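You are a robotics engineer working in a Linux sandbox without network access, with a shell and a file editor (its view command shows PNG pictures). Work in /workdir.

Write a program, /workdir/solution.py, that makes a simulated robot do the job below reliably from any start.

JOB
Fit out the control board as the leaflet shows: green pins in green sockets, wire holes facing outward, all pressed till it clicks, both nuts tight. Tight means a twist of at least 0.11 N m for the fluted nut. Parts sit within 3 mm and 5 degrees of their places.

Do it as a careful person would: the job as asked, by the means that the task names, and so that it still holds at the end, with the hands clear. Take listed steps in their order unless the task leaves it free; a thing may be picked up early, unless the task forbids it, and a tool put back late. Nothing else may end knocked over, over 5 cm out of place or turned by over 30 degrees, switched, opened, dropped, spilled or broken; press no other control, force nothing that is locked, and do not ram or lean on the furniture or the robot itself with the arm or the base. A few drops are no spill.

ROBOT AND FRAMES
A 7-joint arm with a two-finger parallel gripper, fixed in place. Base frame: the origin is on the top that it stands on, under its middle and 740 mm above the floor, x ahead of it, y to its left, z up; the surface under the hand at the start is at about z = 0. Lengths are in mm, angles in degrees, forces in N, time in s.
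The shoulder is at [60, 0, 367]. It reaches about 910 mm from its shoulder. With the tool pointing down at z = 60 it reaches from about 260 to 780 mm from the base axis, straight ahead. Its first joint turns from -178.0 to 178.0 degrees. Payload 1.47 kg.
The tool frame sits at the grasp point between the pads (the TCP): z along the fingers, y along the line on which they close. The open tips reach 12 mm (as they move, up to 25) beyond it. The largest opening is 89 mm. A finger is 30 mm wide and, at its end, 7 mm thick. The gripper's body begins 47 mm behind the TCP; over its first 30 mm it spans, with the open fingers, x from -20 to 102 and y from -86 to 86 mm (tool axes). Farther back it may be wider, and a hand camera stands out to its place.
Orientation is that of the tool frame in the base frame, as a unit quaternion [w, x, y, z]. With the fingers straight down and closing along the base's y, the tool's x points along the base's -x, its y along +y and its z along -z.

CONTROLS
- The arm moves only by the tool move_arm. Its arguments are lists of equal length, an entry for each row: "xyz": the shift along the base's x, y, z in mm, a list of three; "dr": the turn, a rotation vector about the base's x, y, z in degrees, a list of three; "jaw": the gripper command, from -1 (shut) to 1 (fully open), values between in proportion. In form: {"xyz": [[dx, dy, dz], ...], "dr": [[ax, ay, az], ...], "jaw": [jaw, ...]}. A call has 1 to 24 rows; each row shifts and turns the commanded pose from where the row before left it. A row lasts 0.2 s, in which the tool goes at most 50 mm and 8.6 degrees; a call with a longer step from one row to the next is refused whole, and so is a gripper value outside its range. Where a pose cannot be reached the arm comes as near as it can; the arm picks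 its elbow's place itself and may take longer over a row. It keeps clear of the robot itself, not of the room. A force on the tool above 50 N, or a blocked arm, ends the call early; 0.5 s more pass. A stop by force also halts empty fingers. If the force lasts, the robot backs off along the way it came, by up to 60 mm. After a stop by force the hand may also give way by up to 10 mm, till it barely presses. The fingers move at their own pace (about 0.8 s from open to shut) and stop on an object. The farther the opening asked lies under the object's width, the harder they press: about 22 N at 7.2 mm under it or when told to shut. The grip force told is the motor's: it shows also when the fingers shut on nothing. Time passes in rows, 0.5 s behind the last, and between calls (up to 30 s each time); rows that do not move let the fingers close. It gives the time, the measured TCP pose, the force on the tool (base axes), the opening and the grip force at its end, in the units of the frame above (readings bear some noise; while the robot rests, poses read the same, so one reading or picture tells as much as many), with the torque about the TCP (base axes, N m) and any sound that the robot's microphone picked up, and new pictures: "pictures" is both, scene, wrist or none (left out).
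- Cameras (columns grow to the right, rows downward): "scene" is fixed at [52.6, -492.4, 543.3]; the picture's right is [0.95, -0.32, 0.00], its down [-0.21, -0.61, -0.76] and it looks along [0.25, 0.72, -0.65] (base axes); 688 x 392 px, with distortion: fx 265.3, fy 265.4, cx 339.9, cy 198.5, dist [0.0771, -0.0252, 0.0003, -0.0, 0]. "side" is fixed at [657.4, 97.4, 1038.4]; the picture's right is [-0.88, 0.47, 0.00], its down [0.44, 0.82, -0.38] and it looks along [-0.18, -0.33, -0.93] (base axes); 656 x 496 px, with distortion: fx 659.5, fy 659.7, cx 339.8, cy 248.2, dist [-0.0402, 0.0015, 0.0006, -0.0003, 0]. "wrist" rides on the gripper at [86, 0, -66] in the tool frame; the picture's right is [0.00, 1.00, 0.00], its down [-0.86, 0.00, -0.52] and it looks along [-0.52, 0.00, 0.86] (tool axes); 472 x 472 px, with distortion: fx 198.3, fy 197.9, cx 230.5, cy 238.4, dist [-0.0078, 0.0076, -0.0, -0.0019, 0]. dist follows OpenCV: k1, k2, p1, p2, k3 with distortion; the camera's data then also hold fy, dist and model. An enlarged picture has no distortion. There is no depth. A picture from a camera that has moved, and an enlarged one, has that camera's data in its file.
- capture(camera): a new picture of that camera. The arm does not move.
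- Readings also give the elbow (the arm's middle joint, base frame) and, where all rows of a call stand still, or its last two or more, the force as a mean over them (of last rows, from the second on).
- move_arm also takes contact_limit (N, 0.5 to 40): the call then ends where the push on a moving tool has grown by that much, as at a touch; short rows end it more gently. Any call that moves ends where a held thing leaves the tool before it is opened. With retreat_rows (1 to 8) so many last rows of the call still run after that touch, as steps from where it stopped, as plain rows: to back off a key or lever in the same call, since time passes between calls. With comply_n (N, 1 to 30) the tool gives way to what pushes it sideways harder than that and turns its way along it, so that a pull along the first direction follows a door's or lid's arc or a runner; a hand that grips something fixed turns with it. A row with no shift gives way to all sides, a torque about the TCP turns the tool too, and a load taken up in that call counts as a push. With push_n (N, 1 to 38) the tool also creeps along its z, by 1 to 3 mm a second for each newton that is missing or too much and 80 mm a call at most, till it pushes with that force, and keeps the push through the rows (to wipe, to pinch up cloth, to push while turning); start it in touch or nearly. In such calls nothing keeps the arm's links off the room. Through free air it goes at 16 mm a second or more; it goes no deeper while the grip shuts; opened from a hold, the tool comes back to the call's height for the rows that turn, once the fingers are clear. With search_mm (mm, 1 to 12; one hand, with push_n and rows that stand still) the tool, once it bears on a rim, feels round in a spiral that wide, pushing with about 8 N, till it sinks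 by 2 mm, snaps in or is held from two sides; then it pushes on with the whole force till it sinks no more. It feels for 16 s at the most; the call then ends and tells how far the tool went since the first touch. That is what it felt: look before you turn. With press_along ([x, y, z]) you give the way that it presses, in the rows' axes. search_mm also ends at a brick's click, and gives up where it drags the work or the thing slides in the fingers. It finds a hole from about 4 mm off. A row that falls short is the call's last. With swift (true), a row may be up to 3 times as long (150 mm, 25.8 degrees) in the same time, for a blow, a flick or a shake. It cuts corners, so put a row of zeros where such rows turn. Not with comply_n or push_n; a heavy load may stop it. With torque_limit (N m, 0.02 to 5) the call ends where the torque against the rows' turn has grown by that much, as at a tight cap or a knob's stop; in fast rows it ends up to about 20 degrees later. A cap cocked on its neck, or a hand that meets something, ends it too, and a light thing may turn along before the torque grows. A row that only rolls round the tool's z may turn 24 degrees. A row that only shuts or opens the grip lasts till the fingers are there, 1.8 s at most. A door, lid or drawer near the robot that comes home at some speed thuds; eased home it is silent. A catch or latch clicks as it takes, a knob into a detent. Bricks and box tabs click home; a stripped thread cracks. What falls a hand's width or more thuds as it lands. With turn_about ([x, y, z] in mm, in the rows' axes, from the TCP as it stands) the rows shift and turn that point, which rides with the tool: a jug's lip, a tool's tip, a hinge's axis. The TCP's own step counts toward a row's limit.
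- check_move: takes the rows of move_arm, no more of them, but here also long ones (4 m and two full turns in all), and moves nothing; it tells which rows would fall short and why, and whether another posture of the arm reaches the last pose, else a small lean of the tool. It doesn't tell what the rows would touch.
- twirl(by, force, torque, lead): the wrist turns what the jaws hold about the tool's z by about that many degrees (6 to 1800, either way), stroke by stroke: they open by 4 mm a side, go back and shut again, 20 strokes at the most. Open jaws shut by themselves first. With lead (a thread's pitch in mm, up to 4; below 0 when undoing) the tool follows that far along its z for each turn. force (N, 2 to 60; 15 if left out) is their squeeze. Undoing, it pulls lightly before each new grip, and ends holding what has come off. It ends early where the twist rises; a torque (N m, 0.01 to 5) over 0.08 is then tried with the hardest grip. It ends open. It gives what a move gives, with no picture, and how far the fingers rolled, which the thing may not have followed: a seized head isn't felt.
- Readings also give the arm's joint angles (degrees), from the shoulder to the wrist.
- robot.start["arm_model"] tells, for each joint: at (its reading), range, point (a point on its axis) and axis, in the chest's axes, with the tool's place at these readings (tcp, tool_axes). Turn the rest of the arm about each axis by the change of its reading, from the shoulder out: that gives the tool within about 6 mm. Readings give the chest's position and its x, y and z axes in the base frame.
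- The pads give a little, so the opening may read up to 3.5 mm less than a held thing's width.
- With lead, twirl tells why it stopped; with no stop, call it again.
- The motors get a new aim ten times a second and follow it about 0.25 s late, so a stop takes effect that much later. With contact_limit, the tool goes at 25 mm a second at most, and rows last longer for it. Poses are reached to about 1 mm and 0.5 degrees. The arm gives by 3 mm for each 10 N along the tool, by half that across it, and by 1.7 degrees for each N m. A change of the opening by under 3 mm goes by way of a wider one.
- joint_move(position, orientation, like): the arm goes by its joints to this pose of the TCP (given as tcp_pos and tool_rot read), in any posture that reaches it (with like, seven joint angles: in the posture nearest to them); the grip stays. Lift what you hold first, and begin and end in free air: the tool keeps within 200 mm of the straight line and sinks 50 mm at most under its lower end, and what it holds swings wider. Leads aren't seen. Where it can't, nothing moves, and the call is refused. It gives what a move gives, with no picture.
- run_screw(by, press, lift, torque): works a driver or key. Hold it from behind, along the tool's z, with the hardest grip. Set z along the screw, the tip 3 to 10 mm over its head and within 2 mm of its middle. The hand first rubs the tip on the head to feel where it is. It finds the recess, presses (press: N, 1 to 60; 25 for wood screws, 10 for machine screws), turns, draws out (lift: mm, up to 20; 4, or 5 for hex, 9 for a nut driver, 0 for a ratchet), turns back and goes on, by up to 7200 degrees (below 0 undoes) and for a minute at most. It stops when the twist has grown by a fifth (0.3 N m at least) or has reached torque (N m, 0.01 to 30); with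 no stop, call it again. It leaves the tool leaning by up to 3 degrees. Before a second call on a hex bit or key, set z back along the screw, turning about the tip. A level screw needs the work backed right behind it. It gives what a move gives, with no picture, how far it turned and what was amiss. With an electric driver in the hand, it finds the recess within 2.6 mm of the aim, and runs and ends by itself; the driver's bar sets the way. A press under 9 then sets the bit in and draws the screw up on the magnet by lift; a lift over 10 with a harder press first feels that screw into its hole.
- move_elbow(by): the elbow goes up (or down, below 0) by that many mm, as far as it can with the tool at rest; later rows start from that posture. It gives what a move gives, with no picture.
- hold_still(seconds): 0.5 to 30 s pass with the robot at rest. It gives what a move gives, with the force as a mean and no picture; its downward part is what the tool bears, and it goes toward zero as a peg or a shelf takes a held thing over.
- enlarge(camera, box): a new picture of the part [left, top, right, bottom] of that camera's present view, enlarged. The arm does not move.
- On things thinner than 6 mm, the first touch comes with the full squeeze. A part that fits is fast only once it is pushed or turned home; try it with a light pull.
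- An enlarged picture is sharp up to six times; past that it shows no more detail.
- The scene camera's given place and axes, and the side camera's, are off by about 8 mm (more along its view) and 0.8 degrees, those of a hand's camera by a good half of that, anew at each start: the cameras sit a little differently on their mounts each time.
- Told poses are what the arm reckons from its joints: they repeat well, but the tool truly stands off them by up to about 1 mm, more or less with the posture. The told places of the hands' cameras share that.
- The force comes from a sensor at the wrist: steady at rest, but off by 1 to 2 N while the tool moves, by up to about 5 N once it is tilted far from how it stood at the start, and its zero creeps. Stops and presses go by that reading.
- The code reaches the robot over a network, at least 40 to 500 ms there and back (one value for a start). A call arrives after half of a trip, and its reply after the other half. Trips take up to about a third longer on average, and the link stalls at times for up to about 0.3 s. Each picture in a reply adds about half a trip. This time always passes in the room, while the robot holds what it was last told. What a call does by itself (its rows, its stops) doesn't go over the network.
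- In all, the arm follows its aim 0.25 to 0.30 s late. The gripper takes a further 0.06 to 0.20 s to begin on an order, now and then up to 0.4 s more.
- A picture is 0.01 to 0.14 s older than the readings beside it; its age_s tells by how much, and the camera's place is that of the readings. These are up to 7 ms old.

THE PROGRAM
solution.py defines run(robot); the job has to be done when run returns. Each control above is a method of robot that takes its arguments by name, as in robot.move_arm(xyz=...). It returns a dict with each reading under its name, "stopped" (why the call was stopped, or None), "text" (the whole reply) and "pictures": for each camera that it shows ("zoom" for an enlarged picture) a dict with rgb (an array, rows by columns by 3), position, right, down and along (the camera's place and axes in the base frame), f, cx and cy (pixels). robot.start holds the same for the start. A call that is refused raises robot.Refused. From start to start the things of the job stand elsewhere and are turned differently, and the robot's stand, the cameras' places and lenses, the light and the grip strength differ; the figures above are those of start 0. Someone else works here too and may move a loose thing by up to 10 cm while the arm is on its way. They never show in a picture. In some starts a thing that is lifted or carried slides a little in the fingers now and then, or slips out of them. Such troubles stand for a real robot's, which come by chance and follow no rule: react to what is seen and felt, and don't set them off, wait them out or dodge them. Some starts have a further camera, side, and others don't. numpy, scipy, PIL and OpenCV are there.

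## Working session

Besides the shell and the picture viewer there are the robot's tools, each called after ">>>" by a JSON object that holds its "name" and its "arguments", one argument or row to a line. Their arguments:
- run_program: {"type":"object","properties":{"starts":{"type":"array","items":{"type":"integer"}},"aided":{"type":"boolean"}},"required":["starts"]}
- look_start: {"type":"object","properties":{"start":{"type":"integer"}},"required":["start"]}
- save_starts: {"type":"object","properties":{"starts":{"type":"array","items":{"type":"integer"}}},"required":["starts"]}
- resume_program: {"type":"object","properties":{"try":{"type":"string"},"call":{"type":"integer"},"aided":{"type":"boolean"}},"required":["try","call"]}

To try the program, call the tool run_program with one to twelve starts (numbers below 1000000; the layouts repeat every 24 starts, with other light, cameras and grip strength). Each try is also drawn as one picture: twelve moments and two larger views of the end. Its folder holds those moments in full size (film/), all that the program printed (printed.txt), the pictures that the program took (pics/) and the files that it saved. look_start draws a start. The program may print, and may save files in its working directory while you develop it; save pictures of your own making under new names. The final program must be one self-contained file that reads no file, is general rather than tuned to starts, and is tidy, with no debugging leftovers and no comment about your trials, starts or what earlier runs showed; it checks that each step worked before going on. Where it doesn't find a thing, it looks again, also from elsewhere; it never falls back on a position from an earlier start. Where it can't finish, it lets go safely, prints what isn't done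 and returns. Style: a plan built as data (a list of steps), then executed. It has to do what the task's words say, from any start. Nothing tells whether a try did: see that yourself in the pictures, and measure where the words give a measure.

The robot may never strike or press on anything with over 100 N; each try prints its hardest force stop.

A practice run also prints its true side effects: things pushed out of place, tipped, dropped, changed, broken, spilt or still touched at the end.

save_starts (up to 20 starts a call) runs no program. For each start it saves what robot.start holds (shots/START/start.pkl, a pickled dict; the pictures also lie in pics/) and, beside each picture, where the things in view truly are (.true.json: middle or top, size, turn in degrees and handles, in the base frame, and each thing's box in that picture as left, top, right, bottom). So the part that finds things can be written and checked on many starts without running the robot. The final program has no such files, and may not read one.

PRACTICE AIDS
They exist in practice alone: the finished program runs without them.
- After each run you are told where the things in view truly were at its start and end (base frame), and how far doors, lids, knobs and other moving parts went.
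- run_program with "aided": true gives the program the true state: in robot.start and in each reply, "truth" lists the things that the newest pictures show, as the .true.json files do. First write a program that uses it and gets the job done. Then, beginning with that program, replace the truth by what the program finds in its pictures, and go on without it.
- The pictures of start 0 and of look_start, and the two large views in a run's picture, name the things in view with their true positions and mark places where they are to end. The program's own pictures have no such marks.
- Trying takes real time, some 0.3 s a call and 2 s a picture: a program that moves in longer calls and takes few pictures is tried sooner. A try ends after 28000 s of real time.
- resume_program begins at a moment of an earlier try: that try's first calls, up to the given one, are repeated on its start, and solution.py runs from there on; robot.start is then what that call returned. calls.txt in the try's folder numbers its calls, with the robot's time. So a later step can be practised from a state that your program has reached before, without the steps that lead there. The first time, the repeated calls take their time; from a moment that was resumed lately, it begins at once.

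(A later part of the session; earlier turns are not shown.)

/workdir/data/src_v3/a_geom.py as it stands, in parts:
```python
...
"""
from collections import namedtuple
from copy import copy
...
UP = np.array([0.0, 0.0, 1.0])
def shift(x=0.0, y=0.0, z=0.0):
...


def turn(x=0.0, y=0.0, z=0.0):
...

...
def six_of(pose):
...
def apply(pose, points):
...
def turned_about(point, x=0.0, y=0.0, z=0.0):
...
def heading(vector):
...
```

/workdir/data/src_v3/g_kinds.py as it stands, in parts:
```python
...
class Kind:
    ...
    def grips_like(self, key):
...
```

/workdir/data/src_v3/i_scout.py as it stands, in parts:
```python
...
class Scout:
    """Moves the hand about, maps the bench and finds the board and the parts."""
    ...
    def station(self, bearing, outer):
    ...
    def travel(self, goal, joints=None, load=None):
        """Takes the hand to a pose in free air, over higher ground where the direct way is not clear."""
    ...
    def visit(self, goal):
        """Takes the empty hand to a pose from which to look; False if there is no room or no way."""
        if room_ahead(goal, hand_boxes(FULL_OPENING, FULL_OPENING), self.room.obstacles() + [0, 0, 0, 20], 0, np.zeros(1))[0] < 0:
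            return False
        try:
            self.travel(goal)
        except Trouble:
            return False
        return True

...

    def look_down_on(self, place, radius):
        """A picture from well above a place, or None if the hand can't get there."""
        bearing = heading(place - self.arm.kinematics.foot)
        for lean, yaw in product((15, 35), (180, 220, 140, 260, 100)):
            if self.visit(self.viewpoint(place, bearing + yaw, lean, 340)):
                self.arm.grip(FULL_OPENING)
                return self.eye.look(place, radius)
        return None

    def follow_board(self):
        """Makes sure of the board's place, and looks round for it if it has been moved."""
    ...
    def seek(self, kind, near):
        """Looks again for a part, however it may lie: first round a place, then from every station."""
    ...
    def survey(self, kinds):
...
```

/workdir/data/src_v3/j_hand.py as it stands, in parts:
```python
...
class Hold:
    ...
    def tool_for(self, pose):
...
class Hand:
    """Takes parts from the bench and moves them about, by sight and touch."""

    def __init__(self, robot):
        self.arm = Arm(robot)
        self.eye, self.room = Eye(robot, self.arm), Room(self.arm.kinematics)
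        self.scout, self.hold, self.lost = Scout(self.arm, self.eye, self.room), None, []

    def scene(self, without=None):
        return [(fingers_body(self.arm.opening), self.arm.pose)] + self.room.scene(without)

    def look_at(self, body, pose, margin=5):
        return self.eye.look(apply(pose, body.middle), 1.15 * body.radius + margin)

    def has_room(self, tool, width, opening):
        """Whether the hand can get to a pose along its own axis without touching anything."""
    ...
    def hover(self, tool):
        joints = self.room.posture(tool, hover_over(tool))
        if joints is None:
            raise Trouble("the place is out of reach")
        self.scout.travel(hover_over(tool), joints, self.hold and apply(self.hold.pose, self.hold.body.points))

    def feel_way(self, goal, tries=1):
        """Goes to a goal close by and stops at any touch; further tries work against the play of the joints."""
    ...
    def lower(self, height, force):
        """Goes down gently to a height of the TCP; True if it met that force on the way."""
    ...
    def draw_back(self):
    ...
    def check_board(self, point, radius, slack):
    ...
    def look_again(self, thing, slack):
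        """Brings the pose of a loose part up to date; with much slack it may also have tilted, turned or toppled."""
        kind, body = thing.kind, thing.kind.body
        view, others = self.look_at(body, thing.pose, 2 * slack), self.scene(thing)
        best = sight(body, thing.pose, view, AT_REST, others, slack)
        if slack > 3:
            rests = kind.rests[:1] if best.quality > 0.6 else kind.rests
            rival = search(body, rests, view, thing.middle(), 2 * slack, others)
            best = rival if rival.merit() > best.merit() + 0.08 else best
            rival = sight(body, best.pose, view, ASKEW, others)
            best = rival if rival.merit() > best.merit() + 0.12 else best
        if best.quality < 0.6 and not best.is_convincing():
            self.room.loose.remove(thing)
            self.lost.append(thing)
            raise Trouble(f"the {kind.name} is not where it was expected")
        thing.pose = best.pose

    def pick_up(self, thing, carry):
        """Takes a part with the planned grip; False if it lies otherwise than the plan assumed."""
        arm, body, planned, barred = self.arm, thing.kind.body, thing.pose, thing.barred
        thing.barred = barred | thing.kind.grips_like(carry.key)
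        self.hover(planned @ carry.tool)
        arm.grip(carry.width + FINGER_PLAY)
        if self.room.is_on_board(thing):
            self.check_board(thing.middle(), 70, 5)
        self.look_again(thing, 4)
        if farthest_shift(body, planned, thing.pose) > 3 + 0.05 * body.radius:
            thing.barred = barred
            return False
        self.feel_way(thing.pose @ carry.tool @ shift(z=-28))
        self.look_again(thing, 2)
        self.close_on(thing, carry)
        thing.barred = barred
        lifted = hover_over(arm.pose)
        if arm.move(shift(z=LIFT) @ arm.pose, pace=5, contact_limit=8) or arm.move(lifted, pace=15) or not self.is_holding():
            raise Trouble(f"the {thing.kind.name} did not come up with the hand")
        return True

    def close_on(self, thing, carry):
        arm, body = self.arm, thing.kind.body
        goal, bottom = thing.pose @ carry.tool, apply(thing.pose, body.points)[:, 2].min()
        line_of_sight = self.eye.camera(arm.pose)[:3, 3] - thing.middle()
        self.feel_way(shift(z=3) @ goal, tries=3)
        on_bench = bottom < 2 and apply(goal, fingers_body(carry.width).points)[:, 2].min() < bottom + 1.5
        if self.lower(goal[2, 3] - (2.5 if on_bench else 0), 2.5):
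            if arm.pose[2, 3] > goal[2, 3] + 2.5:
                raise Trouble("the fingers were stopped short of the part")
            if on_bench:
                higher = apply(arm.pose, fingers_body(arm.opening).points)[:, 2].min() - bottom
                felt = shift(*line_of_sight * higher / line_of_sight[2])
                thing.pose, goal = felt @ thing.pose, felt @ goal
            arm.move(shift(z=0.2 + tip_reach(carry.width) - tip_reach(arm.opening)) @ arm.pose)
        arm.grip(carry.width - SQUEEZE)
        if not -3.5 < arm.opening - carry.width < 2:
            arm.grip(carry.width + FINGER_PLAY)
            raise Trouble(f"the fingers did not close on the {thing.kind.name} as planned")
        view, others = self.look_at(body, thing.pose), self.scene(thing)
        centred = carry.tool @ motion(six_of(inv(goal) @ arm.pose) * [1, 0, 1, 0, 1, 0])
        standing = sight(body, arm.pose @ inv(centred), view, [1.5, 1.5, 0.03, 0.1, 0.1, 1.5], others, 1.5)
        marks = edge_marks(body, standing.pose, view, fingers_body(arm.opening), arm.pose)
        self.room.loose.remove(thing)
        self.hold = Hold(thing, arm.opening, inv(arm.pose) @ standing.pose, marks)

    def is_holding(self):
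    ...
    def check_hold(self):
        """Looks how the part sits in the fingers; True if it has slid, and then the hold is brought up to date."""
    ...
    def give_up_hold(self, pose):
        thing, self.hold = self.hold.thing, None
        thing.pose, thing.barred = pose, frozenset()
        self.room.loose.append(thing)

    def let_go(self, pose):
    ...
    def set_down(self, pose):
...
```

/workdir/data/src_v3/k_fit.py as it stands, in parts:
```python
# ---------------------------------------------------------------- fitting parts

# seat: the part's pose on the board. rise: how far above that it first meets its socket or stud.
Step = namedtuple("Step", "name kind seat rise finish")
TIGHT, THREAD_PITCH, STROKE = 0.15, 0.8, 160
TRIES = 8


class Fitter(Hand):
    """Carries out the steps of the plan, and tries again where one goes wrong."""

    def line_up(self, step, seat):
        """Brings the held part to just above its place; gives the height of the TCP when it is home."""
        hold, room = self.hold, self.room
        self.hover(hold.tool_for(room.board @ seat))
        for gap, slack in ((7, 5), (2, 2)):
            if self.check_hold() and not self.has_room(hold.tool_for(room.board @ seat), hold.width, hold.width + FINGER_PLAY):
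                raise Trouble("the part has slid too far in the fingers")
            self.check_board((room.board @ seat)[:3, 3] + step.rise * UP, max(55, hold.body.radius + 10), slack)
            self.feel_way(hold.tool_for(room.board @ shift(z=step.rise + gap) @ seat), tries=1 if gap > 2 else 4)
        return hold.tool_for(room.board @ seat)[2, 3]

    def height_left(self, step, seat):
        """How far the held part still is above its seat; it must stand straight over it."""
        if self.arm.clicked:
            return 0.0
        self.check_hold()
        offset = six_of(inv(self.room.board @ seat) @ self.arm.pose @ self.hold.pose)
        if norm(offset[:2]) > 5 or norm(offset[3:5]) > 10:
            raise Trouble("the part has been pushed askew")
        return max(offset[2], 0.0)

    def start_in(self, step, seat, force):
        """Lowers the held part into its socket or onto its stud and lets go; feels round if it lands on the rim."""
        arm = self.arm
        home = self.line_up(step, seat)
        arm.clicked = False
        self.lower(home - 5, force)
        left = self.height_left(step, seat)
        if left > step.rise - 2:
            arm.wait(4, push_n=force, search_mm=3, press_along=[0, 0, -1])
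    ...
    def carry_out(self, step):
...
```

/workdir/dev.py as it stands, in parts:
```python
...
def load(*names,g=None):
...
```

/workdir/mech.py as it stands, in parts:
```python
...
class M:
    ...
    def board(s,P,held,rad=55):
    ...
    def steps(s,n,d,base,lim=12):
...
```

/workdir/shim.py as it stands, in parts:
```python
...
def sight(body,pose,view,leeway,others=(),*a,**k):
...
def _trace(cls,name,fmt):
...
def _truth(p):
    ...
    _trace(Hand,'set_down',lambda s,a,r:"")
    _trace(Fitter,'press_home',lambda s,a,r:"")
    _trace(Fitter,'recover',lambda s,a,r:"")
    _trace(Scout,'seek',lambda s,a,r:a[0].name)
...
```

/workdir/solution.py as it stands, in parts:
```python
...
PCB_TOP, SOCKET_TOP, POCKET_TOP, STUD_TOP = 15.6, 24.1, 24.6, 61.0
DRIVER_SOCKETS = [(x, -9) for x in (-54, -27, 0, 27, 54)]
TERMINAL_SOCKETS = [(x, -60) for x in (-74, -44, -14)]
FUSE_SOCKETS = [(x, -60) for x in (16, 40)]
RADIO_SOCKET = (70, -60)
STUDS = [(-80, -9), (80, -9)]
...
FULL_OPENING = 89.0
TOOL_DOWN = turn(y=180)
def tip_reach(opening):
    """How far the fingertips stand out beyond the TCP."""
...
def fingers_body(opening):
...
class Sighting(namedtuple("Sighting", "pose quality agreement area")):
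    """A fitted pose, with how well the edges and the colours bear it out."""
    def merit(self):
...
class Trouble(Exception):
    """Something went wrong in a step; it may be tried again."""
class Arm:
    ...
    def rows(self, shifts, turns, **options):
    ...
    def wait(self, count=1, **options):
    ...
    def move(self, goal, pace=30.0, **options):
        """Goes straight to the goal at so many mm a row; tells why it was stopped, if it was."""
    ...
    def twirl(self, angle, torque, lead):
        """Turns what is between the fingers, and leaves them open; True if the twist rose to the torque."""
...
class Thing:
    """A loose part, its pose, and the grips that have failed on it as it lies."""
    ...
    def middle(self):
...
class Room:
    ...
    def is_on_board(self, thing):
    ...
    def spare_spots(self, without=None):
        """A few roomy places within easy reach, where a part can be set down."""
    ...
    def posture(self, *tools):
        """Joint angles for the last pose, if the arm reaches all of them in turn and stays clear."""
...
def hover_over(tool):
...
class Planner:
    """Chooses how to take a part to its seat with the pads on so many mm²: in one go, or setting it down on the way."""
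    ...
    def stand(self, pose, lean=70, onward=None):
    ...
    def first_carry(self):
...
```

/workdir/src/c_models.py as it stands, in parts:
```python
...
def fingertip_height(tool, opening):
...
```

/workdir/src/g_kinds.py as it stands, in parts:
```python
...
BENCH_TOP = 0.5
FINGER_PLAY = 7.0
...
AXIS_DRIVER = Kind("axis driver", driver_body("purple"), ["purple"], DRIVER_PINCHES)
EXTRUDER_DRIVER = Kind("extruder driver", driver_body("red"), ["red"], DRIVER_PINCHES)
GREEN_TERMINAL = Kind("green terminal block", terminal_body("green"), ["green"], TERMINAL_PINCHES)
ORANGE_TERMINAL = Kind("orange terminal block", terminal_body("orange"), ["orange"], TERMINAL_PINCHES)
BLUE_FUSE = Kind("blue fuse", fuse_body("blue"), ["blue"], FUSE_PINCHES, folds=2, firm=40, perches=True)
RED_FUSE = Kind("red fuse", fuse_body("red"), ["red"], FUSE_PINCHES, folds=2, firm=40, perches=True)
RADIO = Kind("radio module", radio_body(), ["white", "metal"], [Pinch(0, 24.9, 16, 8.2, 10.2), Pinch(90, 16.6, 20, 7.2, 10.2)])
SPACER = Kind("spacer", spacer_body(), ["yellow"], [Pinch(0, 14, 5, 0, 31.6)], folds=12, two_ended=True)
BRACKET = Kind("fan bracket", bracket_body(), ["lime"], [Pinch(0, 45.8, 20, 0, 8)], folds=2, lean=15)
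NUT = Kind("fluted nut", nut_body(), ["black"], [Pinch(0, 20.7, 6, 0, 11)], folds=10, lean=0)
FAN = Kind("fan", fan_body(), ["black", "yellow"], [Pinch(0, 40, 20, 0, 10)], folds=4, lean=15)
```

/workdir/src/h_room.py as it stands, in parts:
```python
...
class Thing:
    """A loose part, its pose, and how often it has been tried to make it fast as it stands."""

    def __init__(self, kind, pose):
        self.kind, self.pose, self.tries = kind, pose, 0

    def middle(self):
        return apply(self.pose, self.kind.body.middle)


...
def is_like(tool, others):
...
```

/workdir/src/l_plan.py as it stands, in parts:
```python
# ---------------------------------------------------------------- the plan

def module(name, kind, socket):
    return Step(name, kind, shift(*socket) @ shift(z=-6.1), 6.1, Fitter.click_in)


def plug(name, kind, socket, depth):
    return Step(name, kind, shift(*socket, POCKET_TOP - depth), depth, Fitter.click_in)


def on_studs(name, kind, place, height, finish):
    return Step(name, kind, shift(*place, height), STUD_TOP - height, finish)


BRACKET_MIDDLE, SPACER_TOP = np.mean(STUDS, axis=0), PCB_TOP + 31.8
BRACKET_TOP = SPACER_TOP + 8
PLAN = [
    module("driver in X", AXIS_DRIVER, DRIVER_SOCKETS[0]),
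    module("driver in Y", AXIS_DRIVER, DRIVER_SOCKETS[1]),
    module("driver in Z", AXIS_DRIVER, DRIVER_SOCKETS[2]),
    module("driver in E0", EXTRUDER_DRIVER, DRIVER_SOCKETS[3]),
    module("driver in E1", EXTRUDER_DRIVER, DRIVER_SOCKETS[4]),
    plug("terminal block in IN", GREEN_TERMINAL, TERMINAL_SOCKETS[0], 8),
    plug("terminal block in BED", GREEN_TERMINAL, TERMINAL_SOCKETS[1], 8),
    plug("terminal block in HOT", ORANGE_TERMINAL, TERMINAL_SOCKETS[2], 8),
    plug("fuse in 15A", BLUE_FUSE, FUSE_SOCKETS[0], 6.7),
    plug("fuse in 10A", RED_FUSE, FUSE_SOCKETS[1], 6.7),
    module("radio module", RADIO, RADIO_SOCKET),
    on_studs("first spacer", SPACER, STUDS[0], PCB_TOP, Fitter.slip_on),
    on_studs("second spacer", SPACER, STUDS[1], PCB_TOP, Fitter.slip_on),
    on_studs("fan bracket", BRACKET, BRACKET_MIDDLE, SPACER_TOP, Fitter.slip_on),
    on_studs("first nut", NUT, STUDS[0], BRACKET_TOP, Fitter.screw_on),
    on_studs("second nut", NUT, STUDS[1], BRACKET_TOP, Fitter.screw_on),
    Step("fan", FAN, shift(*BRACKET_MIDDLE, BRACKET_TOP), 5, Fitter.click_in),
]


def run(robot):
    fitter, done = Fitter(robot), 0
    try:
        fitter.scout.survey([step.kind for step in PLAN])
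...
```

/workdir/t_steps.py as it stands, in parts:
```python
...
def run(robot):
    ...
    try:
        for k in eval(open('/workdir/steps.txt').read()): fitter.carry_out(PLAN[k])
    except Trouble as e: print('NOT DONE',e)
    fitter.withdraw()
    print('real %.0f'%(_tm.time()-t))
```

```bash
cd /workdir && python3 - <<'EOF'
def sub(f,a,b,n=1):
    s=open(f).read(); assert s.count(a)>=1,(f,a); open(f,'w').write(s.replace(a,b) if n==0 else s.replace(a,b,n))
sub('src/g_kinds.py','firm=40','firm=35',0)
sub('src/a_geom.py','from collections import namedtuple','from collections import Counter, deque, namedtuple')
f='src/j_hand.py'
sub(f,'''    """Takes parts from the bench and moves them about, by sight and touch."""
''','''    """Takes parts from the bench and moves them about, by sight and touch.

    aim: the pose that the hand last made for. shunned: the latest aims that ended in trouble.
    """
''')
sub(f,'''        self.scout, self.hold, self.lost = Scout(self.arm, self.eye, self.room), None, []
''','''        self.scout, self.hold, self.lost = Scout(self.arm, self.eye, self.room), None, []
        self.aim, self.shunned = self.arm.pose, deque(maxlen=2)
''')
sub(f,'''        joints = self.room.posture(tool, hover_over(tool))
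        if joints is None:''','''        self.aim, joints = tool, self.room.posture(tool, hover_over(tool))
        if joints is None:''')
sub(f,'''            rests = kind.rests[:1] if best.quality > 0.6 else kind.rests
''','''            level = shift(z=apply(thing.pose, body.points)[:, 2].min() - BENCH_TOP) if self.room.is_on_board(thing) else np.eye(4)
            rests = [level @ rest for rest in (kind.rests[:1] if best.quality > 0.6 else kind.rests)]
''')
sub(f,'''        arm, body, planned, barred = self.arm, thing.kind.body, thing.pose, thing.barred
        thing.barred = barred | thing.kind.grips_like(carry.key)
''','''        arm, body, planned = self.arm, thing.kind.body, thing.pose
''')
sub(f,'''            thing.barred = barred
            return False''','''            return False''')
sub(f,'''        self.close_on(thing, carry)
        thing.barred = barred
''','''        self.close_on(thing, carry)
''')
sub(f,"apply(goal, fingers_body(carry.width).points)[:, 2].min() < bottom + 1.5","fingertip_height(goal, carry.width) < bottom + 1.5")
sub(f,"apply(arm.pose, fingers_body(arm.opening).points)[:, 2].min() - bottom","fingertip_height(arm.pose, arm.opening) - bottom")
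sub(f,"[1.5, 1.5, 0.03, 0.1, 0.1, 1.5]","[1.5, 1.5, 0.03, 0.1, 0.1, 0.3]")
sub(f,"thing.pose, thing.barred = pose, frozenset()","thing.pose, thing.tries = pose, 0")
s=open(f).read().rstrip()+'''

    def spare_stands(self):
        """Poses in which the held part can be set down: where it lay, or at a spare spot."""
        hold, kind = self.hold, self.hold.thing.kind
        poses = [] if self.room.is_on_board(hold.thing) and not kind.perches else [hold.thing.pose]
        poses += [shift(*spot) @ turn(z=yaw) @ rest @ alike
                  for rest, spot, alike, yaw in product(kind.rests, self.room.spare_spots(), kind.symmetries, range(0, 360, 45))]
        for pose in poses:
            tool = pose @ inv(hold.taken)
            if tool[2, 2] < -0.3 and abs(tool[2, 1]) < 0.3 and fingertip_height(tool, hold.width) > -1.5:
                if not is_like(tool, self.shunned) and self.has_room(shift(z=3) @ tool, hold.width, hold.width + FINGER_PLAY):
                    yield pose

    def lay_aside(self):
        """Lowers the hand onto the bench at a spare spot and opens it, however the part sits in the fingers."""
        for spot, yaw in product(self.room.spare_spots(), (180, 135, 225, 90, 270)):
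            tool = shift(*spot + 60 * UP) @ turn(z=heading(spot - self.arm.kinematics.foot) + yaw) @ TOOL_DOWN
            if self.has_room(tool, self.hold.width, FULL_OPENING):
                self.hover(tool)
                self.feel_way(tool)
                self.lower(15, 2.5)
                thing = self.hold.thing
                self.let_go(self.arm.pose @ self.hold.pose)
                return self.lose(thing)
        raise Trouble("there is no room to lay the part aside")

    def lose(self, thing):
        self.room.loose.remove(thing)
        self.lost.append(thing)

    def free_hand(self):
        """Gets the hand clear and empty."""
        arm, hold = self.arm, self.hold
        if self.is_holding():
            if arm.move(shift(z=max(0.0, 135 - arm.pose[2, 3])) @ arm.pose, pace=5, contact_limit=8) and self.is_holding():
                return self.let_go(arm.pose @ hold.pose)
        if self.is_holding():
            pose = next(self.spare_stands(), None)
            return self.lay_aside() if pose is None else self.set_down(pose)
        if hold:
            self.give_up_hold(arm.pose @ hold.pose)
            self.lose(hold.thing)
        if arm.pose[2, 3] < 120:
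            self.draw_back()


'''
open(f,'w').write(s)
sub(f,'''            self.room.loose.remove(thing)
            self.lost.append(thing)
            raise Trouble(f"the {kind.name} is not where''','''            self.lose(thing)
            raise Trouble(f"the {kind.name} is not where''')

open('src/k_fit.py','w').write('''# ---------------------------------------------------------------- fitting parts

TIGHT, THREAD_PITCH, STROKE, NUT_WIDTH = 0.15, 0.8, 160, 20.7
TRIES = 10


class Step:
    """A part to be fitted.

    seat: its pose on the board. rise: how far above that it first meets its socket or stud.
    put: brings the held part there. fasten: makes it fast once it stands there, if it needs that.
    """

    def __init__(self, name, kind, seat, rise, put, fasten=None):
        self.name, self.kind, self.seat, self.rise, self.put, self.fasten = name, kind, seat, rise, put, fasten


class Fitter(Hand):
    """Carries out the steps of the plan, and tries again where one goes wrong."""

    def line_up(self, step, seat):
        """Brings the held part to just above its place; gives the height of the TCP when it is home."""
        hold, room = self.hold, self.room
        for gap, slack, tries in ((7, 5, 1), (3, 2, 4)):
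            if self.check_hold() and not self.has_room(hold.tool_for(room.board @ seat), hold.width, hold.width + FINGER_PLAY):
                raise Trouble("the part has slid too far in the fingers")
            self.check_board((room.board @ seat)[:3, 3] + step.rise * UP, max(55, hold.body.radius + 10), slack)
            self.feel_way(hold.tool_for(room.board @ shift(z=step.rise + gap) @ seat), tries)
        return hold.tool_for(room.board @ seat)[2, 3]

    def height_left(self, seat):
        """How far the held part still is above its seat."""
        if self.arm.clicked:
            return 0.0
        self.check_hold()
        return max((inv(self.room.board @ seat) @ self.arm.pose @ self.hold.pose)[2, 3], 0.0)

    def lower_in(self, step, seat, force, must_click=False):
        """Lowers the held part into its socket or onto its stud and lets go.

        Feels round if it lands on the rim, and lines it up anew if that does not help.
        """
        arm = self.arm
        self.hover(self.hold.tool_for(self.room.board @ seat))
        for tries_left in (2, 1, 0):
            home = self.line_up(step, seat)
            self.lower(home - 5, force)
            if self.height_left(seat) > step.rise - 2:
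                arm.wait(4, push_n=force, search_mm=3, press_along=[0, 0, -1])
                if not arm.clicked:
                    self.lower(home - 5, force / 2)
            if must_click and not arm.clicked:
                self.lower(home - 7, force + 4)
            left = self.height_left(seat)
            if arm.clicked or left < step.rise - 2 and not (must_click and tries_left):
                return self.let_go(self.room.board @ shift(z=left) @ seat)
            if arm.move(shift(z=home + step.rise + 12 - arm.pose[2, 3]) @ arm.pose, pace=2, contact_limit=8):
                break
        raise Trouble("the part found no way in")

    def click_on(self, step, seat):
        self.lower_in(step, seat, 9, must_click=True)

    def plug_in(self, step, seat):
        self.lower_in(step, seat, 9)

    def slip_on(self, step, seat):
        self.lower_in(step, seat, 5)

    def press_home(self, step, thing):
        """Presses on the part's top with the fingertips, unless it has clicked already."""
        arm, body = self.arm, step.kind.body
        if arm.clicked:
            return
        opening = max(0.0, 2 * body.high[:2].min() - 16)
        thing.pose = self.room.board @ step.seat
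        tops = [shift(z=body.high[2] + tip_reach(opening)) @ turn(z=yaw) @ TOOL_DOWN for yaw in (0, 180, 25, -25, 155, -155)]
        top = next((top for top in tops if self.has_room(shift(z=3) @ thing.pose @ top, opening, opening)), None)
        if top is None:
            raise Trouble("there is no room to press the part")
        arm.grip(opening)
        self.hover(thing.pose @ top)
        self.check_board(thing.pose[:3, 3], 55, 3)
        tool = self.room.board @ step.seat @ top
        self.feel_way(shift(z=step.rise + 3) @ tool, tries=3)
        self.lower(tool[2, 3] - 7, 14)
        if not arm.clicked:
            self.lower(tool[2, 3] - 10, 22)
        self.draw_back()
        if not arm.clicked and thing not in self.doubted:
            raise Trouble("the part did not click home")

    def has_turning_room(self, tool):
        sweep = [turned_about(tool[:3, 3], z=-yaw) @ tool for yaw in range(-10, STROKE + 20, 20)]
        return self.room.posture(*sweep) is not None and all(self.has_room(pose, NUT_WIDTH, NUT_WIDTH + 12) for pose in sweep)

    def turned_for_strokes(self, step, tool):
        """The nut's seat, turned so that the tool (a pose in the nut's frame) has room for whole strokes from there."""
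        seats = [step.seat @ turn(z=yaw) for yaw in range(0, 360, 15)]
        seats.sort(key=lambda seat: norm(six_of(inv(self.arm.pose) @ self.room.board @ seat @ tool)[3:]))
        seat = next((seat for seat in seats if self.has_turning_room(self.room.board @ shift(z=2) @ seat @ tool)), None)
        if seat is None:
            raise Trouble("there is no room to turn the nut")
        return seat

    def start_thread(self, step, _):
        """Sets the held nut on its stud and gives it a first turn under a light push."""
        arm, hold = self.arm, self.hold
        seat = self.turned_for_strokes(step, inv(hold.pose))
        self.hover(hold.tool_for(self.room.board @ seat))
        self.lower(self.line_up(step, seat), 3)
        if not self.is_holding():
            raise Trouble("the nut has slipped out of the fingers")
        place = self.room.board @ shift(z=step.rise - 1) @ seat
        arm.rows(np.zeros((20, 3)), [[0, 0, -STROKE / 20]] * 20, push_n=4, turn_about=((place - arm.pose)[:3, 3] * [1, 1, 0]).tolist())
        self.let_go(place @ turn(z=-STROKE))

    def tighten(self, step, thing):
        """Runs the nut down its stud till the twist has risen to what is asked."""
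        grip = shift(z=4.5 + tip_reach(NUT_WIDTH)) @ TOOL_DOWN
        for _ in range(4):
            self.room.loose.remove(thing)
            try:
                seat = self.turned_for_strokes(step, grip)
            finally:
                self.room.loose.append(thing)
            self.arm.grip(NUT_WIDTH + 10)
            self.hover(self.room.board @ seat @ grip)
            self.height_seen(step, thing)
            self.feel_way(shift(z=15) @ self.room.board @ seat @ grip)
            self.feel_way(self.room.board @ seat @ grip, tries=3)
            tight = self.arm.twirl(1300, TIGHT, THREAD_PITCH)
            self.draw_back()
            if tight:
                return
        raise Trouble("the nut did not get tight")

    def height_seen(self, step, thing):
        """How far above its seat the part is seen to stand."""
        room, body = self.room, step.kind.body
        self.check_board((room.board @ step.seat)[:3, 3], max(55, body.radius + 10), 3)
        seat = room.board @ step.seat
        view, others = self.look_at(body, seat), self.scene(thing)
        guesses = product((0, 4), (0, 12, 24)) if step.kind is NUT else [(0, 0)]
        best = max((sight(body, seat @ shift(z=height) @ turn(z=yaw), view, [0.3, 0.3, 2, 1, 1, 3], others) for height, yaw in guesses),
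                   key=Sighting.merit)
        if best.merit() < 0.35:
            raise Trouble("the part is not seen in its place")
        return best.pose[2, 3] - seat[2, 3]

    def standing_in(self, step):
        """The loose part that is seen to stand in the step's place, unless it has been tried enough to make it fast."""
        room, body = self.room, step.kind.body
        for thing in [thing for thing in room.loose if thing.kind is step.kind and thing.tries < 2]:
            if norm((thing.middle() - (room.board @ step.seat)[:3, 3])[:2]) < 8 and self.scout.look_down_on(thing.middle(), 60, 220):
                self.check_board(thing.middle(), 70, 5)
                self.look_again(thing, 4)
                offsets = [six_of(inv(room.board @ step.seat @ alike) @ thing.pose) for alike in step.kind.symmetries]
                if any(norm(offset[:2]) < 1.6 and norm(offset[3:5]) < 8 and abs(offset[5]) < 20 for offset in offsets):
                    return thing
        return None

    def choose(self, step):
        """The part to take for a step, and how; one that lies on the board comes first."""
        room = self.room
        things = [thing for thing in room.loose if thing.kind is step.kind]
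        things = list(filter(room.is_on_board, things)) or things
        things.sort(key=lambda thing: abs(norm(thing.middle() - self.arm.kinematics.foot) - 500))
        for shunned, share, thing in product([self.shunned, ()] if self.shunned else [()], (1, 0.6), things):
            carry = Planner(room, thing, step.seat, share * step.kind.firm, shunned).first_carry()
            if carry:
                return thing, carry
        for thing in things:
            self.lose(thing)
        if not things:
            self.lost.append(Thing(step.kind, room.board))
        raise Trouble(f"no {step.kind.name} was found that can be taken")

    def fetch(self, step):
        """Takes a part to the step's place, with a new grip on the way where that is needed."""
        for _ in range(8):
            thing, carry = self.choose(step)
            if not self.pick_up(thing, carry):
                continue
            if self.heed_pops():
                raise Trouble("a fitted part has come loose")
            if carry.goal.onward is None:
                step.put(self, step, inv(self.room.board) @ carry.goal.pose)
                return thing
            self.set_down(carry.goal.pose)
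        raise Trouble("the part could not be brought into a fit grip")

    def heed_pops(self):
        """Where something was heard to come loose, the clicked parts next to the fingers count as loose again."""
        room, before = self.room, len(self.room.fitted)
        while self.arm.pops:
            fingers = KDTree(self.arm.pops.pop())
            for step in [step for step in room.fitted if step.fasten is Fitter.press_home]:
                if fingers.query(apply(room.board @ step.seat, step.kind.body.outline))[0].min() < 5:
                    room.fitted.remove(step)
                    room.loose.append(Thing(step.kind, room.board @ step.seat))
                    self.doubted.append(room.loose[-1])
        return len(room.fitted) < before

    def attempt(self, step):
        self.arm.clicked = False
        thing = self.standing_in(step) or self.fetch(step)
        thing.tries += 1
        if step.fasten:
            step.fasten(self, step, thing)
        if self.height_seen(step, thing) > 2.5:
            raise Trouble("the part stands too high")
        self.room.loose.remove(thing)
        self.room.fitted.append(step)
        self.shunned.clear()

    def recover(self):
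        self.free_hand()
        self.scout.follow_board()
        while self.lost:
            thing = self.lost.pop()
            self.scout.seek(thing.kind, thing.middle() * [1, 1, 0])

    def still_to_do(self, plan):
        self.heed_pops()
        return [step for step in plan if step not in self.room.fitted]

    def work_through(self, plan):
        failures, upset = Counter(), False
        while self.still_to_do(plan):
            step = self.still_to_do(plan)[0]
            try:
                if upset:
                    self.recover()
                self.attempt(step)
                upset = False
            except Trouble as trouble:
                print(f"{step.name}: {trouble}")
                self.shunned.append(self.aim)
                failures[step], upset = failures[step] + 1, True
                if failures[step] == TRIES:
                    raise Trouble(f"{step.name} failed {TRIES} times") from trouble

    def withdraw(self):
        """Leaves the hand empty and clear of the board."""
        for release in (self.free_hand, self.free_hand, self.lay_aside):
            try:
                if release != self.lay_aside or self.is_holding():
                    release()
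                return self.scout.travel(self.scout.station(self.scout.bearing, False))
            except Trouble as trouble:
                print(f"withdrawing: {trouble}")
                self.shunned.append(self.aim)


''')
sub('src/k_fit.py','''    def line_up(self, step, seat):''','''    def __init__(self, robot):
        super().__init__(robot)
        self.doubted = []

    def line_up(self, step, seat):''')
sub('src/i_scout.py','def look_down_on(self, place, radius):','def look_down_on(self, place, radius, distance=340):')
sub('src/i_scout.py','bearing + yaw, lean, 340)','bearing + yaw, lean, distance)')
open('src/l_plan.py','w').write('''# ---------------------------------------------------------------- the plan

def module(name, kind, socket):
    return Step(name, kind, shift(*socket) @ shift(z=-6.1), 6.1, Fitter.click_on, Fitter.press_home)


def plug(name, kind, socket, depth):
    return Step(name, kind, shift(*socket, POCKET_TOP - depth), depth, Fitter.plug_in, Fitter.press_home)


def on_studs(name, kind, place, height, put=Fitter.slip_on, fasten=None):
    return Step(name, kind, shift(*place, height), STUD_TOP - height, put, fasten)


BRACKET_MIDDLE, SPACER_TOP = np.mean(STUDS, axis=0), PCB_TOP + 31.8
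BRACKET_TOP = SPACER_TOP + 8
PLAN = [
    module("driver in X", AXIS_DRIVER, DRIVER_SOCKETS[0]),
    module("driver in Y", AXIS_DRIVER, DRIVER_SOCKETS[1]),
    module("driver in Z", AXIS_DRIVER, DRIVER_SOCKETS[2]),
    module("driver in E0", EXTRUDER_DRIVER, DRIVER_SOCKETS[3]),
    module("driver in E1", EXTRUDER_DRIVER, DRIVER_SOCKETS[4]),
    plug("terminal block in IN", GREEN_TERMINAL, TERMINAL_SOCKETS[0], 8),
    plug("terminal block in BED", GREEN_TERMINAL, TERMINAL_SOCKETS[1], 8),
    plug("terminal block in HOT", ORANGE_TERMINAL, TERMINAL_SOCKETS[2], 8),
    plug("fuse in 15A", BLUE_FUSE, FUSE_SOCKETS[0], 6.7),
    plug("fuse in 10A", RED_FUSE, FUSE_SOCKETS[1], 6.7),
    module("radio module", RADIO, RADIO_SOCKET),
    on_studs("first spacer", SPACER, STUDS[0], PCB_TOP),
    on_studs("second spacer", SPACER, STUDS[1], PCB_TOP),
    on_studs("fan bracket", BRACKET, BRACKET_MIDDLE, SPACER_TOP),
    on_studs("first nut", NUT, STUDS[0], BRACKET_TOP, Fitter.start_thread, Fitter.tighten),
    on_studs("second nut", NUT, STUDS[1], BRACKET_TOP, Fitter.start_thread, Fitter.tighten),
    Step("fan", FAN, shift(*BRACKET_MIDDLE, BRACKET_TOP), 5, Fitter.click_on, Fitter.press_home),
]


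def run(robot):
    fitter = Fitter(robot)
    try:
        fitter.scout.survey([step.kind for step in PLAN])
        fitter.work_through(PLAN)
    except Trouble as trouble:
        print(f"Stopped: {trouble}.")
    fitter.withdraw()
    undone = [step.name for step in fitter.still_to_do(PLAN)]
    print("Not done: " + ", ".join(undone) if undone else "The board is fitted out.")
''')
sub('t_steps.py',"for k in eval(open('/workdir/steps.txt').read()): fitter.carry_out(PLAN[k])","fitter.work_through([PLAN[k] for k in eval(open('/workdir/steps.txt').read())])")
sub('shim.py',"    _trace(Fitter,'press_home',lambda s,a,r:\"\")\n","""    _trace(Fitter,'standing_in',lambda s,a,r:f"{r is not None}")
    _trace(Hand,'lay_aside',lambda s,a,r:"")
    def _hs(s,a,r):
        st,t=a; out=f"{r:.1f}"
        if len(st.kind.symmetries)==1:
            _S['in']=1; m=[sight(st.kind.body,s.room.board@st.seat@turn(z=y),_S['view'],[0.3,0.3,2,1,1,3],s.scene(t)) for y in (0,180)]; _S['in']=0
            out+=' flip q %.2f/%.2f a %.2f/%.2f'%(m[0][1],m[1][1],m[0][2],m[1][2])
        return out+' '+_truth(apply(s.room.board@st.seat,st.kind.body.middle))
    _trace(Fitter,'height_seen',_hs)
""")
EOF
python3 build.py shim.py && python3 -c "import solution" && python3 -m pyflakes solution.py 2>/dev/null | head
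```

```text
(no output)
```

```bash
cd /workdir && python3 - <<'EOF'
def sub(f,a,b,n=1):
    s=open(f).read(); assert s.count(a)>=1,(f,a); open(f,'w').write(s.replace(a,b) if n==0 else s.replace(a,b,n))
f='src/k_fit.py'
sub(f,'''    def __init__(self, robot):
        super().__init__(robot)
        self.doubted = []

''','')
sub(f,'''        """How far the held part still is above its seat."""''','''        """How far the held part still is above its seat; endlessly far if it has been pushed askew."""''')
sub(f,'''        return max((inv(self.room.board @ seat) @ self.arm.pose @ self.hold.pose)[2, 3], 0.0)
''','''        offset = six_of(inv(self.room.board @ seat) @ self.arm.pose @ self.hold.pose)
        return max(offset[2], 0.0) if norm(offset[:2]) < 5 and norm(offset[3:5]) < 10 else np.inf
''')
sub(f,"            if self.height_left(seat) > step.rise - 2:\n","            if step.rise - 2 < self.height_left(seat) < np.inf:\n")
sub(f,"self.lower(tool[2, 3] - 10, 22)","self.lower(tool[2, 3] - 10, 20)")
sub(f,"if not arm.clicked and thing not in self.doubted:","if not (arm.clicked or thing.has_clicked):")
sub(f,"self.has_room(pose, NUT_WIDTH, NUT_WIDTH + 12)","self.has_room(pose, NUT_WIDTH + 10, NUT_WIDTH + 12)")
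sub(f,'''            self.room.loose.remove(thing)
            try:
                seat = self.turned_for_strokes(step, grip)
            finally:
                self.room.loose.append(thing)
''','''            seat = self.turned_for_strokes(step, grip)
''')
sub(f,'''                    room.loose.append(Thing(step.kind, room.board @ step.seat))
                    self.doubted.append(room.loose[-1])
''','''                    room.loose.append(Thing(step.kind, room.board @ step.seat, has_clicked=True))
''')
sub(f,'''            step.fasten(self, step, thing)
''','''            step.fasten(self, step, thing)
        thing.has_clicked |= self.arm.clicked
''')
s=open(f).read(); i=s.index('    def withdraw(self):')
open(f,'w').write(s[:i]+'''    def withdraw(self):
        """Leaves the hand empty and clear of the board."""
        for _ in range(3):
            try:
                self.free_hand()
                return self.scout.travel(self.scout.station(self.scout.bearing, False))
            except Trouble as trouble:
                print(f"withdrawing: {trouble}")
                self.shunned.append(self.aim)
        if self.is_holding():
            self.lower(15, 2.5)
            self.let_go(self.arm.pose @ self.hold.pose)


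''')
f='src/h_room.py'
sub(f,'''    """A loose part, its pose, and how often it has been tried to make it fast as it stands."""

    def __init__(self, kind, pose):
        self.kind, self.pose, self.tries = kind, pose, 0
''','''    """A loose part and its pose; also how often it has been tried to make it fast there, and whether it has clicked."""

    def __init__(self, kind, pose, has_clicked=False):
        self.kind, self.pose, self.tries, self.has_clicked = kind, pose, 0, has_clicked
''')
sub('src/j_hand.py',"thing.pose, thing.tries = pose, 0","thing.pose, thing.tries, thing.has_clicked = pose, 0, False")
EOF
python3 build.py shim.py && python3 -c "import solution"; ls runs/014_start3/ | head -60 | tr '\n' ' '; python3 - <<'EOF'
import json,glob
f=glob.glob('/workdir/shots/3/pics/*side.true.json')+glob.glob('/workdir/shots/3/pics/*scene.true.json')
T=json.load(open(f[0])); L=T if isinstance(T,list) else T['things']
for t in L: print(t['name'],t['centre'],t.get('size'),t.get('yaw'),t.get('tilt'))
EOF
```

```text
calls.txt film film.png log.txt pics printed.txt solution.py v0009_s_BOARD.jpg v0017_s_BOARD.jpg v0074_BOARD.jpg v0077_BOARD.jpg v0080_BOARD.jpg v0083_BOARD.jpg v0086_BOARD.jpg v0089_BOARD.jpg v0092_BOARD.jpg v0095_BOARD.jpg v0099_FINGERS.jpg v0101_FINGERS.jpg v0103_FINGERS.jpg v0108_s_RADIO.jpg v0109_s_RADIO.jpg v0110_s_RADIO.jpg v0111_s_RADIO.jpg v0112_s_RADIO.jpg v0113_s_SPACER.jpg v0114_s_NUT.jpg v0115_s_NUT.jpg v0116_s_FAN.jpg v0117_s_FAN.jpg v0121_s_GREEN_TERMINAL.jpg v0122_s_NUT.jpg v0123_s_FAN.jpg v0127_s_AXIS_DRIVER.jpg v0128_s_AXIS_DRIVER.jpg v0129_s_EXTRUDER_DRIVER.jpg v0130_s_RADIO.jpg v0131_s_RADIO.jpg v0132_s_SPACER.jpg v0133_s_NUT.jpg v0134_s_NUT.jpg v0135_s_NUT.jpg v0136_s_FAN.jpg v0140_s_EXTRUDER_DRIVER.jpg v0141_s_GREEN_TERMINAL.jpg v0142_s_RADIO.jpg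 v0143_s_RADIO.jpg v0144_s_SPACER.jpg v0145_s_SPACER.jpg v0146_s_NUT.jpg v0150_s_NUT.jpg v0154_s_AXIS_DRIVER.jpg v0155_s_ORANGE_TERMINAL.jpg v0156_s_BLUE_FUSE.jpg v0157_s_BRACKET.jpg v0158_s_NUT.jpg v0159_s_NUT.jpg v0160_s_NUT.jpg v0161_s_NUT.jpg v0162_s_NUT.jpg control board [450.0, -263.0, 31.0] [200.0, 180.0, 62.0] 180.0 0
tall spacer [745.0, -56.0, 16.0] [14.0, 14.0, 32.0] -43.0 0
tall spacer [662.0, -25.0, 16.0] [14.0, 14.0, 32.0] 107.0 0
fan bracket [285.0, -295.0, 7.0] [178.0, 46.0, 13.0] -92.0 0
axis driver [389.0, -68.0, 11.0] [17.0, 20.0, 22.0] -94.0 0
axis driver [577.0, -180.0, 11.0] [17.0, 20.0, 22.0] -178.0 0
axis driver [577.0, -63.0, 11.0] [17.0, 20.0, 22.0] 75.0 0
extruder driver [651.0, -303.0, 11.0] [17.0, 20.0, 22.0] 71.0 0
extruder driver [496.0, -76.0, 11.0] [17.0, 20.0, 22.0] 54.0 0
radio module [547.0, 41.0, 7.0] [17.0, 25.0, 14.0] 166.0 0
terminal block [330.0, -310.0, 12.0] [16.0, 12.0, 23.0] -88.0 0
terminal block [216.0, -327.0, 12.0] [16.0, 12.0, 23.0] -118.0 0
terminal block [334.0, -49.0, 12.0] [16.0, 12.0, 23.0] -90.0 0
flat fuse [289.0, -141.0, 5.0] [5.0, 19.0, 19.0] -88.0 91
flat fuse [138.0, -333.0, 3.0] [5.0, 19.0, 19.0] 139.0 90
fluted nut [266.0, -104.0, 6.0] [21.0, 21.0, 11.0] 131.0 0
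```

```bash
cd /workdir && python3 mont.py tmp/m.png 2 1 runs/014_start3/v0156_s_BLUE_FUSE.jpg runs/014_start3/v0157_s_BRACKET.jpg; grep BLUE runs/014_start3/log.txt; python3 - <<'EOF'
import json,glob
for s in range(12):
    f=glob.glob(f'/workdir/shots/{s}/pics/*side.true.json')+glob.glob(f'/workdir/shots/{s}/pics/*scene.true.json')
    T=json.load(open(f[0])); L=T if isinstance(T,list) else T['things']
    print(s,[(t['name'],t['centre'],t.get('tilt')) for t in L if 'fuse' in t['name'] or t.get('tilt')])
EOF
```

```text
[156]   search BLUE_FUSE 1 at [ 286.18 -141.83    3.  ] yaw -165 tilt 90 q 0.48 a 0.83 0.3s
0 [('flat fuse', [217.0, -253.0, 3.0], 90), ('flat fuse', [410.0, -84.0, 3.0], 90)]
1 [('flat fuse', [363.0, -21.0, 3.0], 90), ('flat fuse', [544.0, -172.0, 3.0], 90)]
2 [('flat fuse', [140.0, 503.0, 3.0], 90), ('flat fuse', [102.0, 282.0, 3.0], 90)]
3 [('flat fuse', [289.0, -141.0, 5.0], 91), ('flat fuse', [138.0, -333.0, 3.0], 90)]
4 [('flat fuse', [478.0, -91.0, 3.0], 90), ('flat fuse', [347.0, -112.0, 3.0], 90)]
5 [('flat fuse', [239.0, -57.0, 3.0], 90), ('flat fuse', [332.0, -213.0, 3.0], 90)]
6 [('flat fuse', [215.0, -355.0, 3.0], 90), ('flat fuse', [435.0, -62.0, 3.0], 90)]
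7 [('flat fuse', [579.0, -135.0, 3.0], 90), ('flat fuse', [292.0, -87.0, 3.0], 90)]
8 [('flat fuse', [468.0, -80.0, 3.0], 90), ('flat fuse', [345.0, -150.0, 3.0], 90)]
9 [('flat fuse', [437.0, -34.0, 3.0], 90), ('flat fuse', [511.0, -77.0, 3.0], 90)]
10 [('flat fuse', [166.0, -258.0, 3.0], 90), ('flat fuse', [187.0, -59.0, 3.0], 90)]
11 [('flat fuse', [363.0, -93.0, 3.0], 90), ('flat fuse', [169.0, -220.0, 3.0], 90)]
```

View /workdir/tmp/m.png

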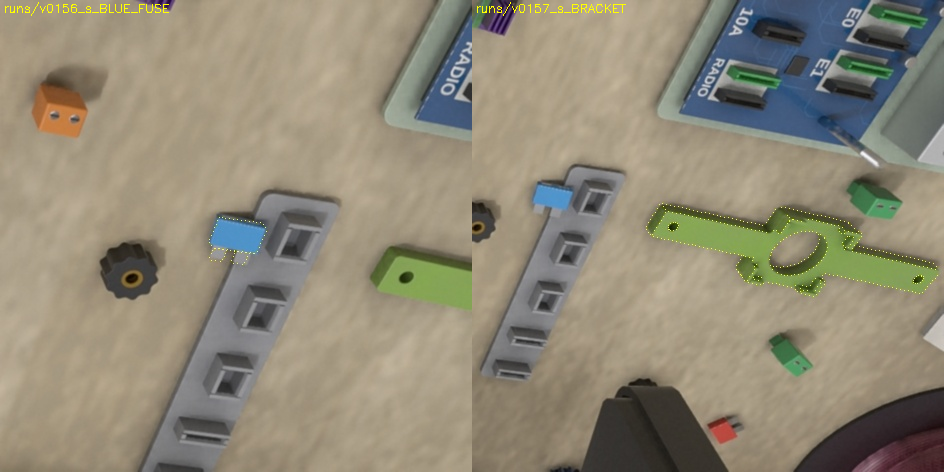

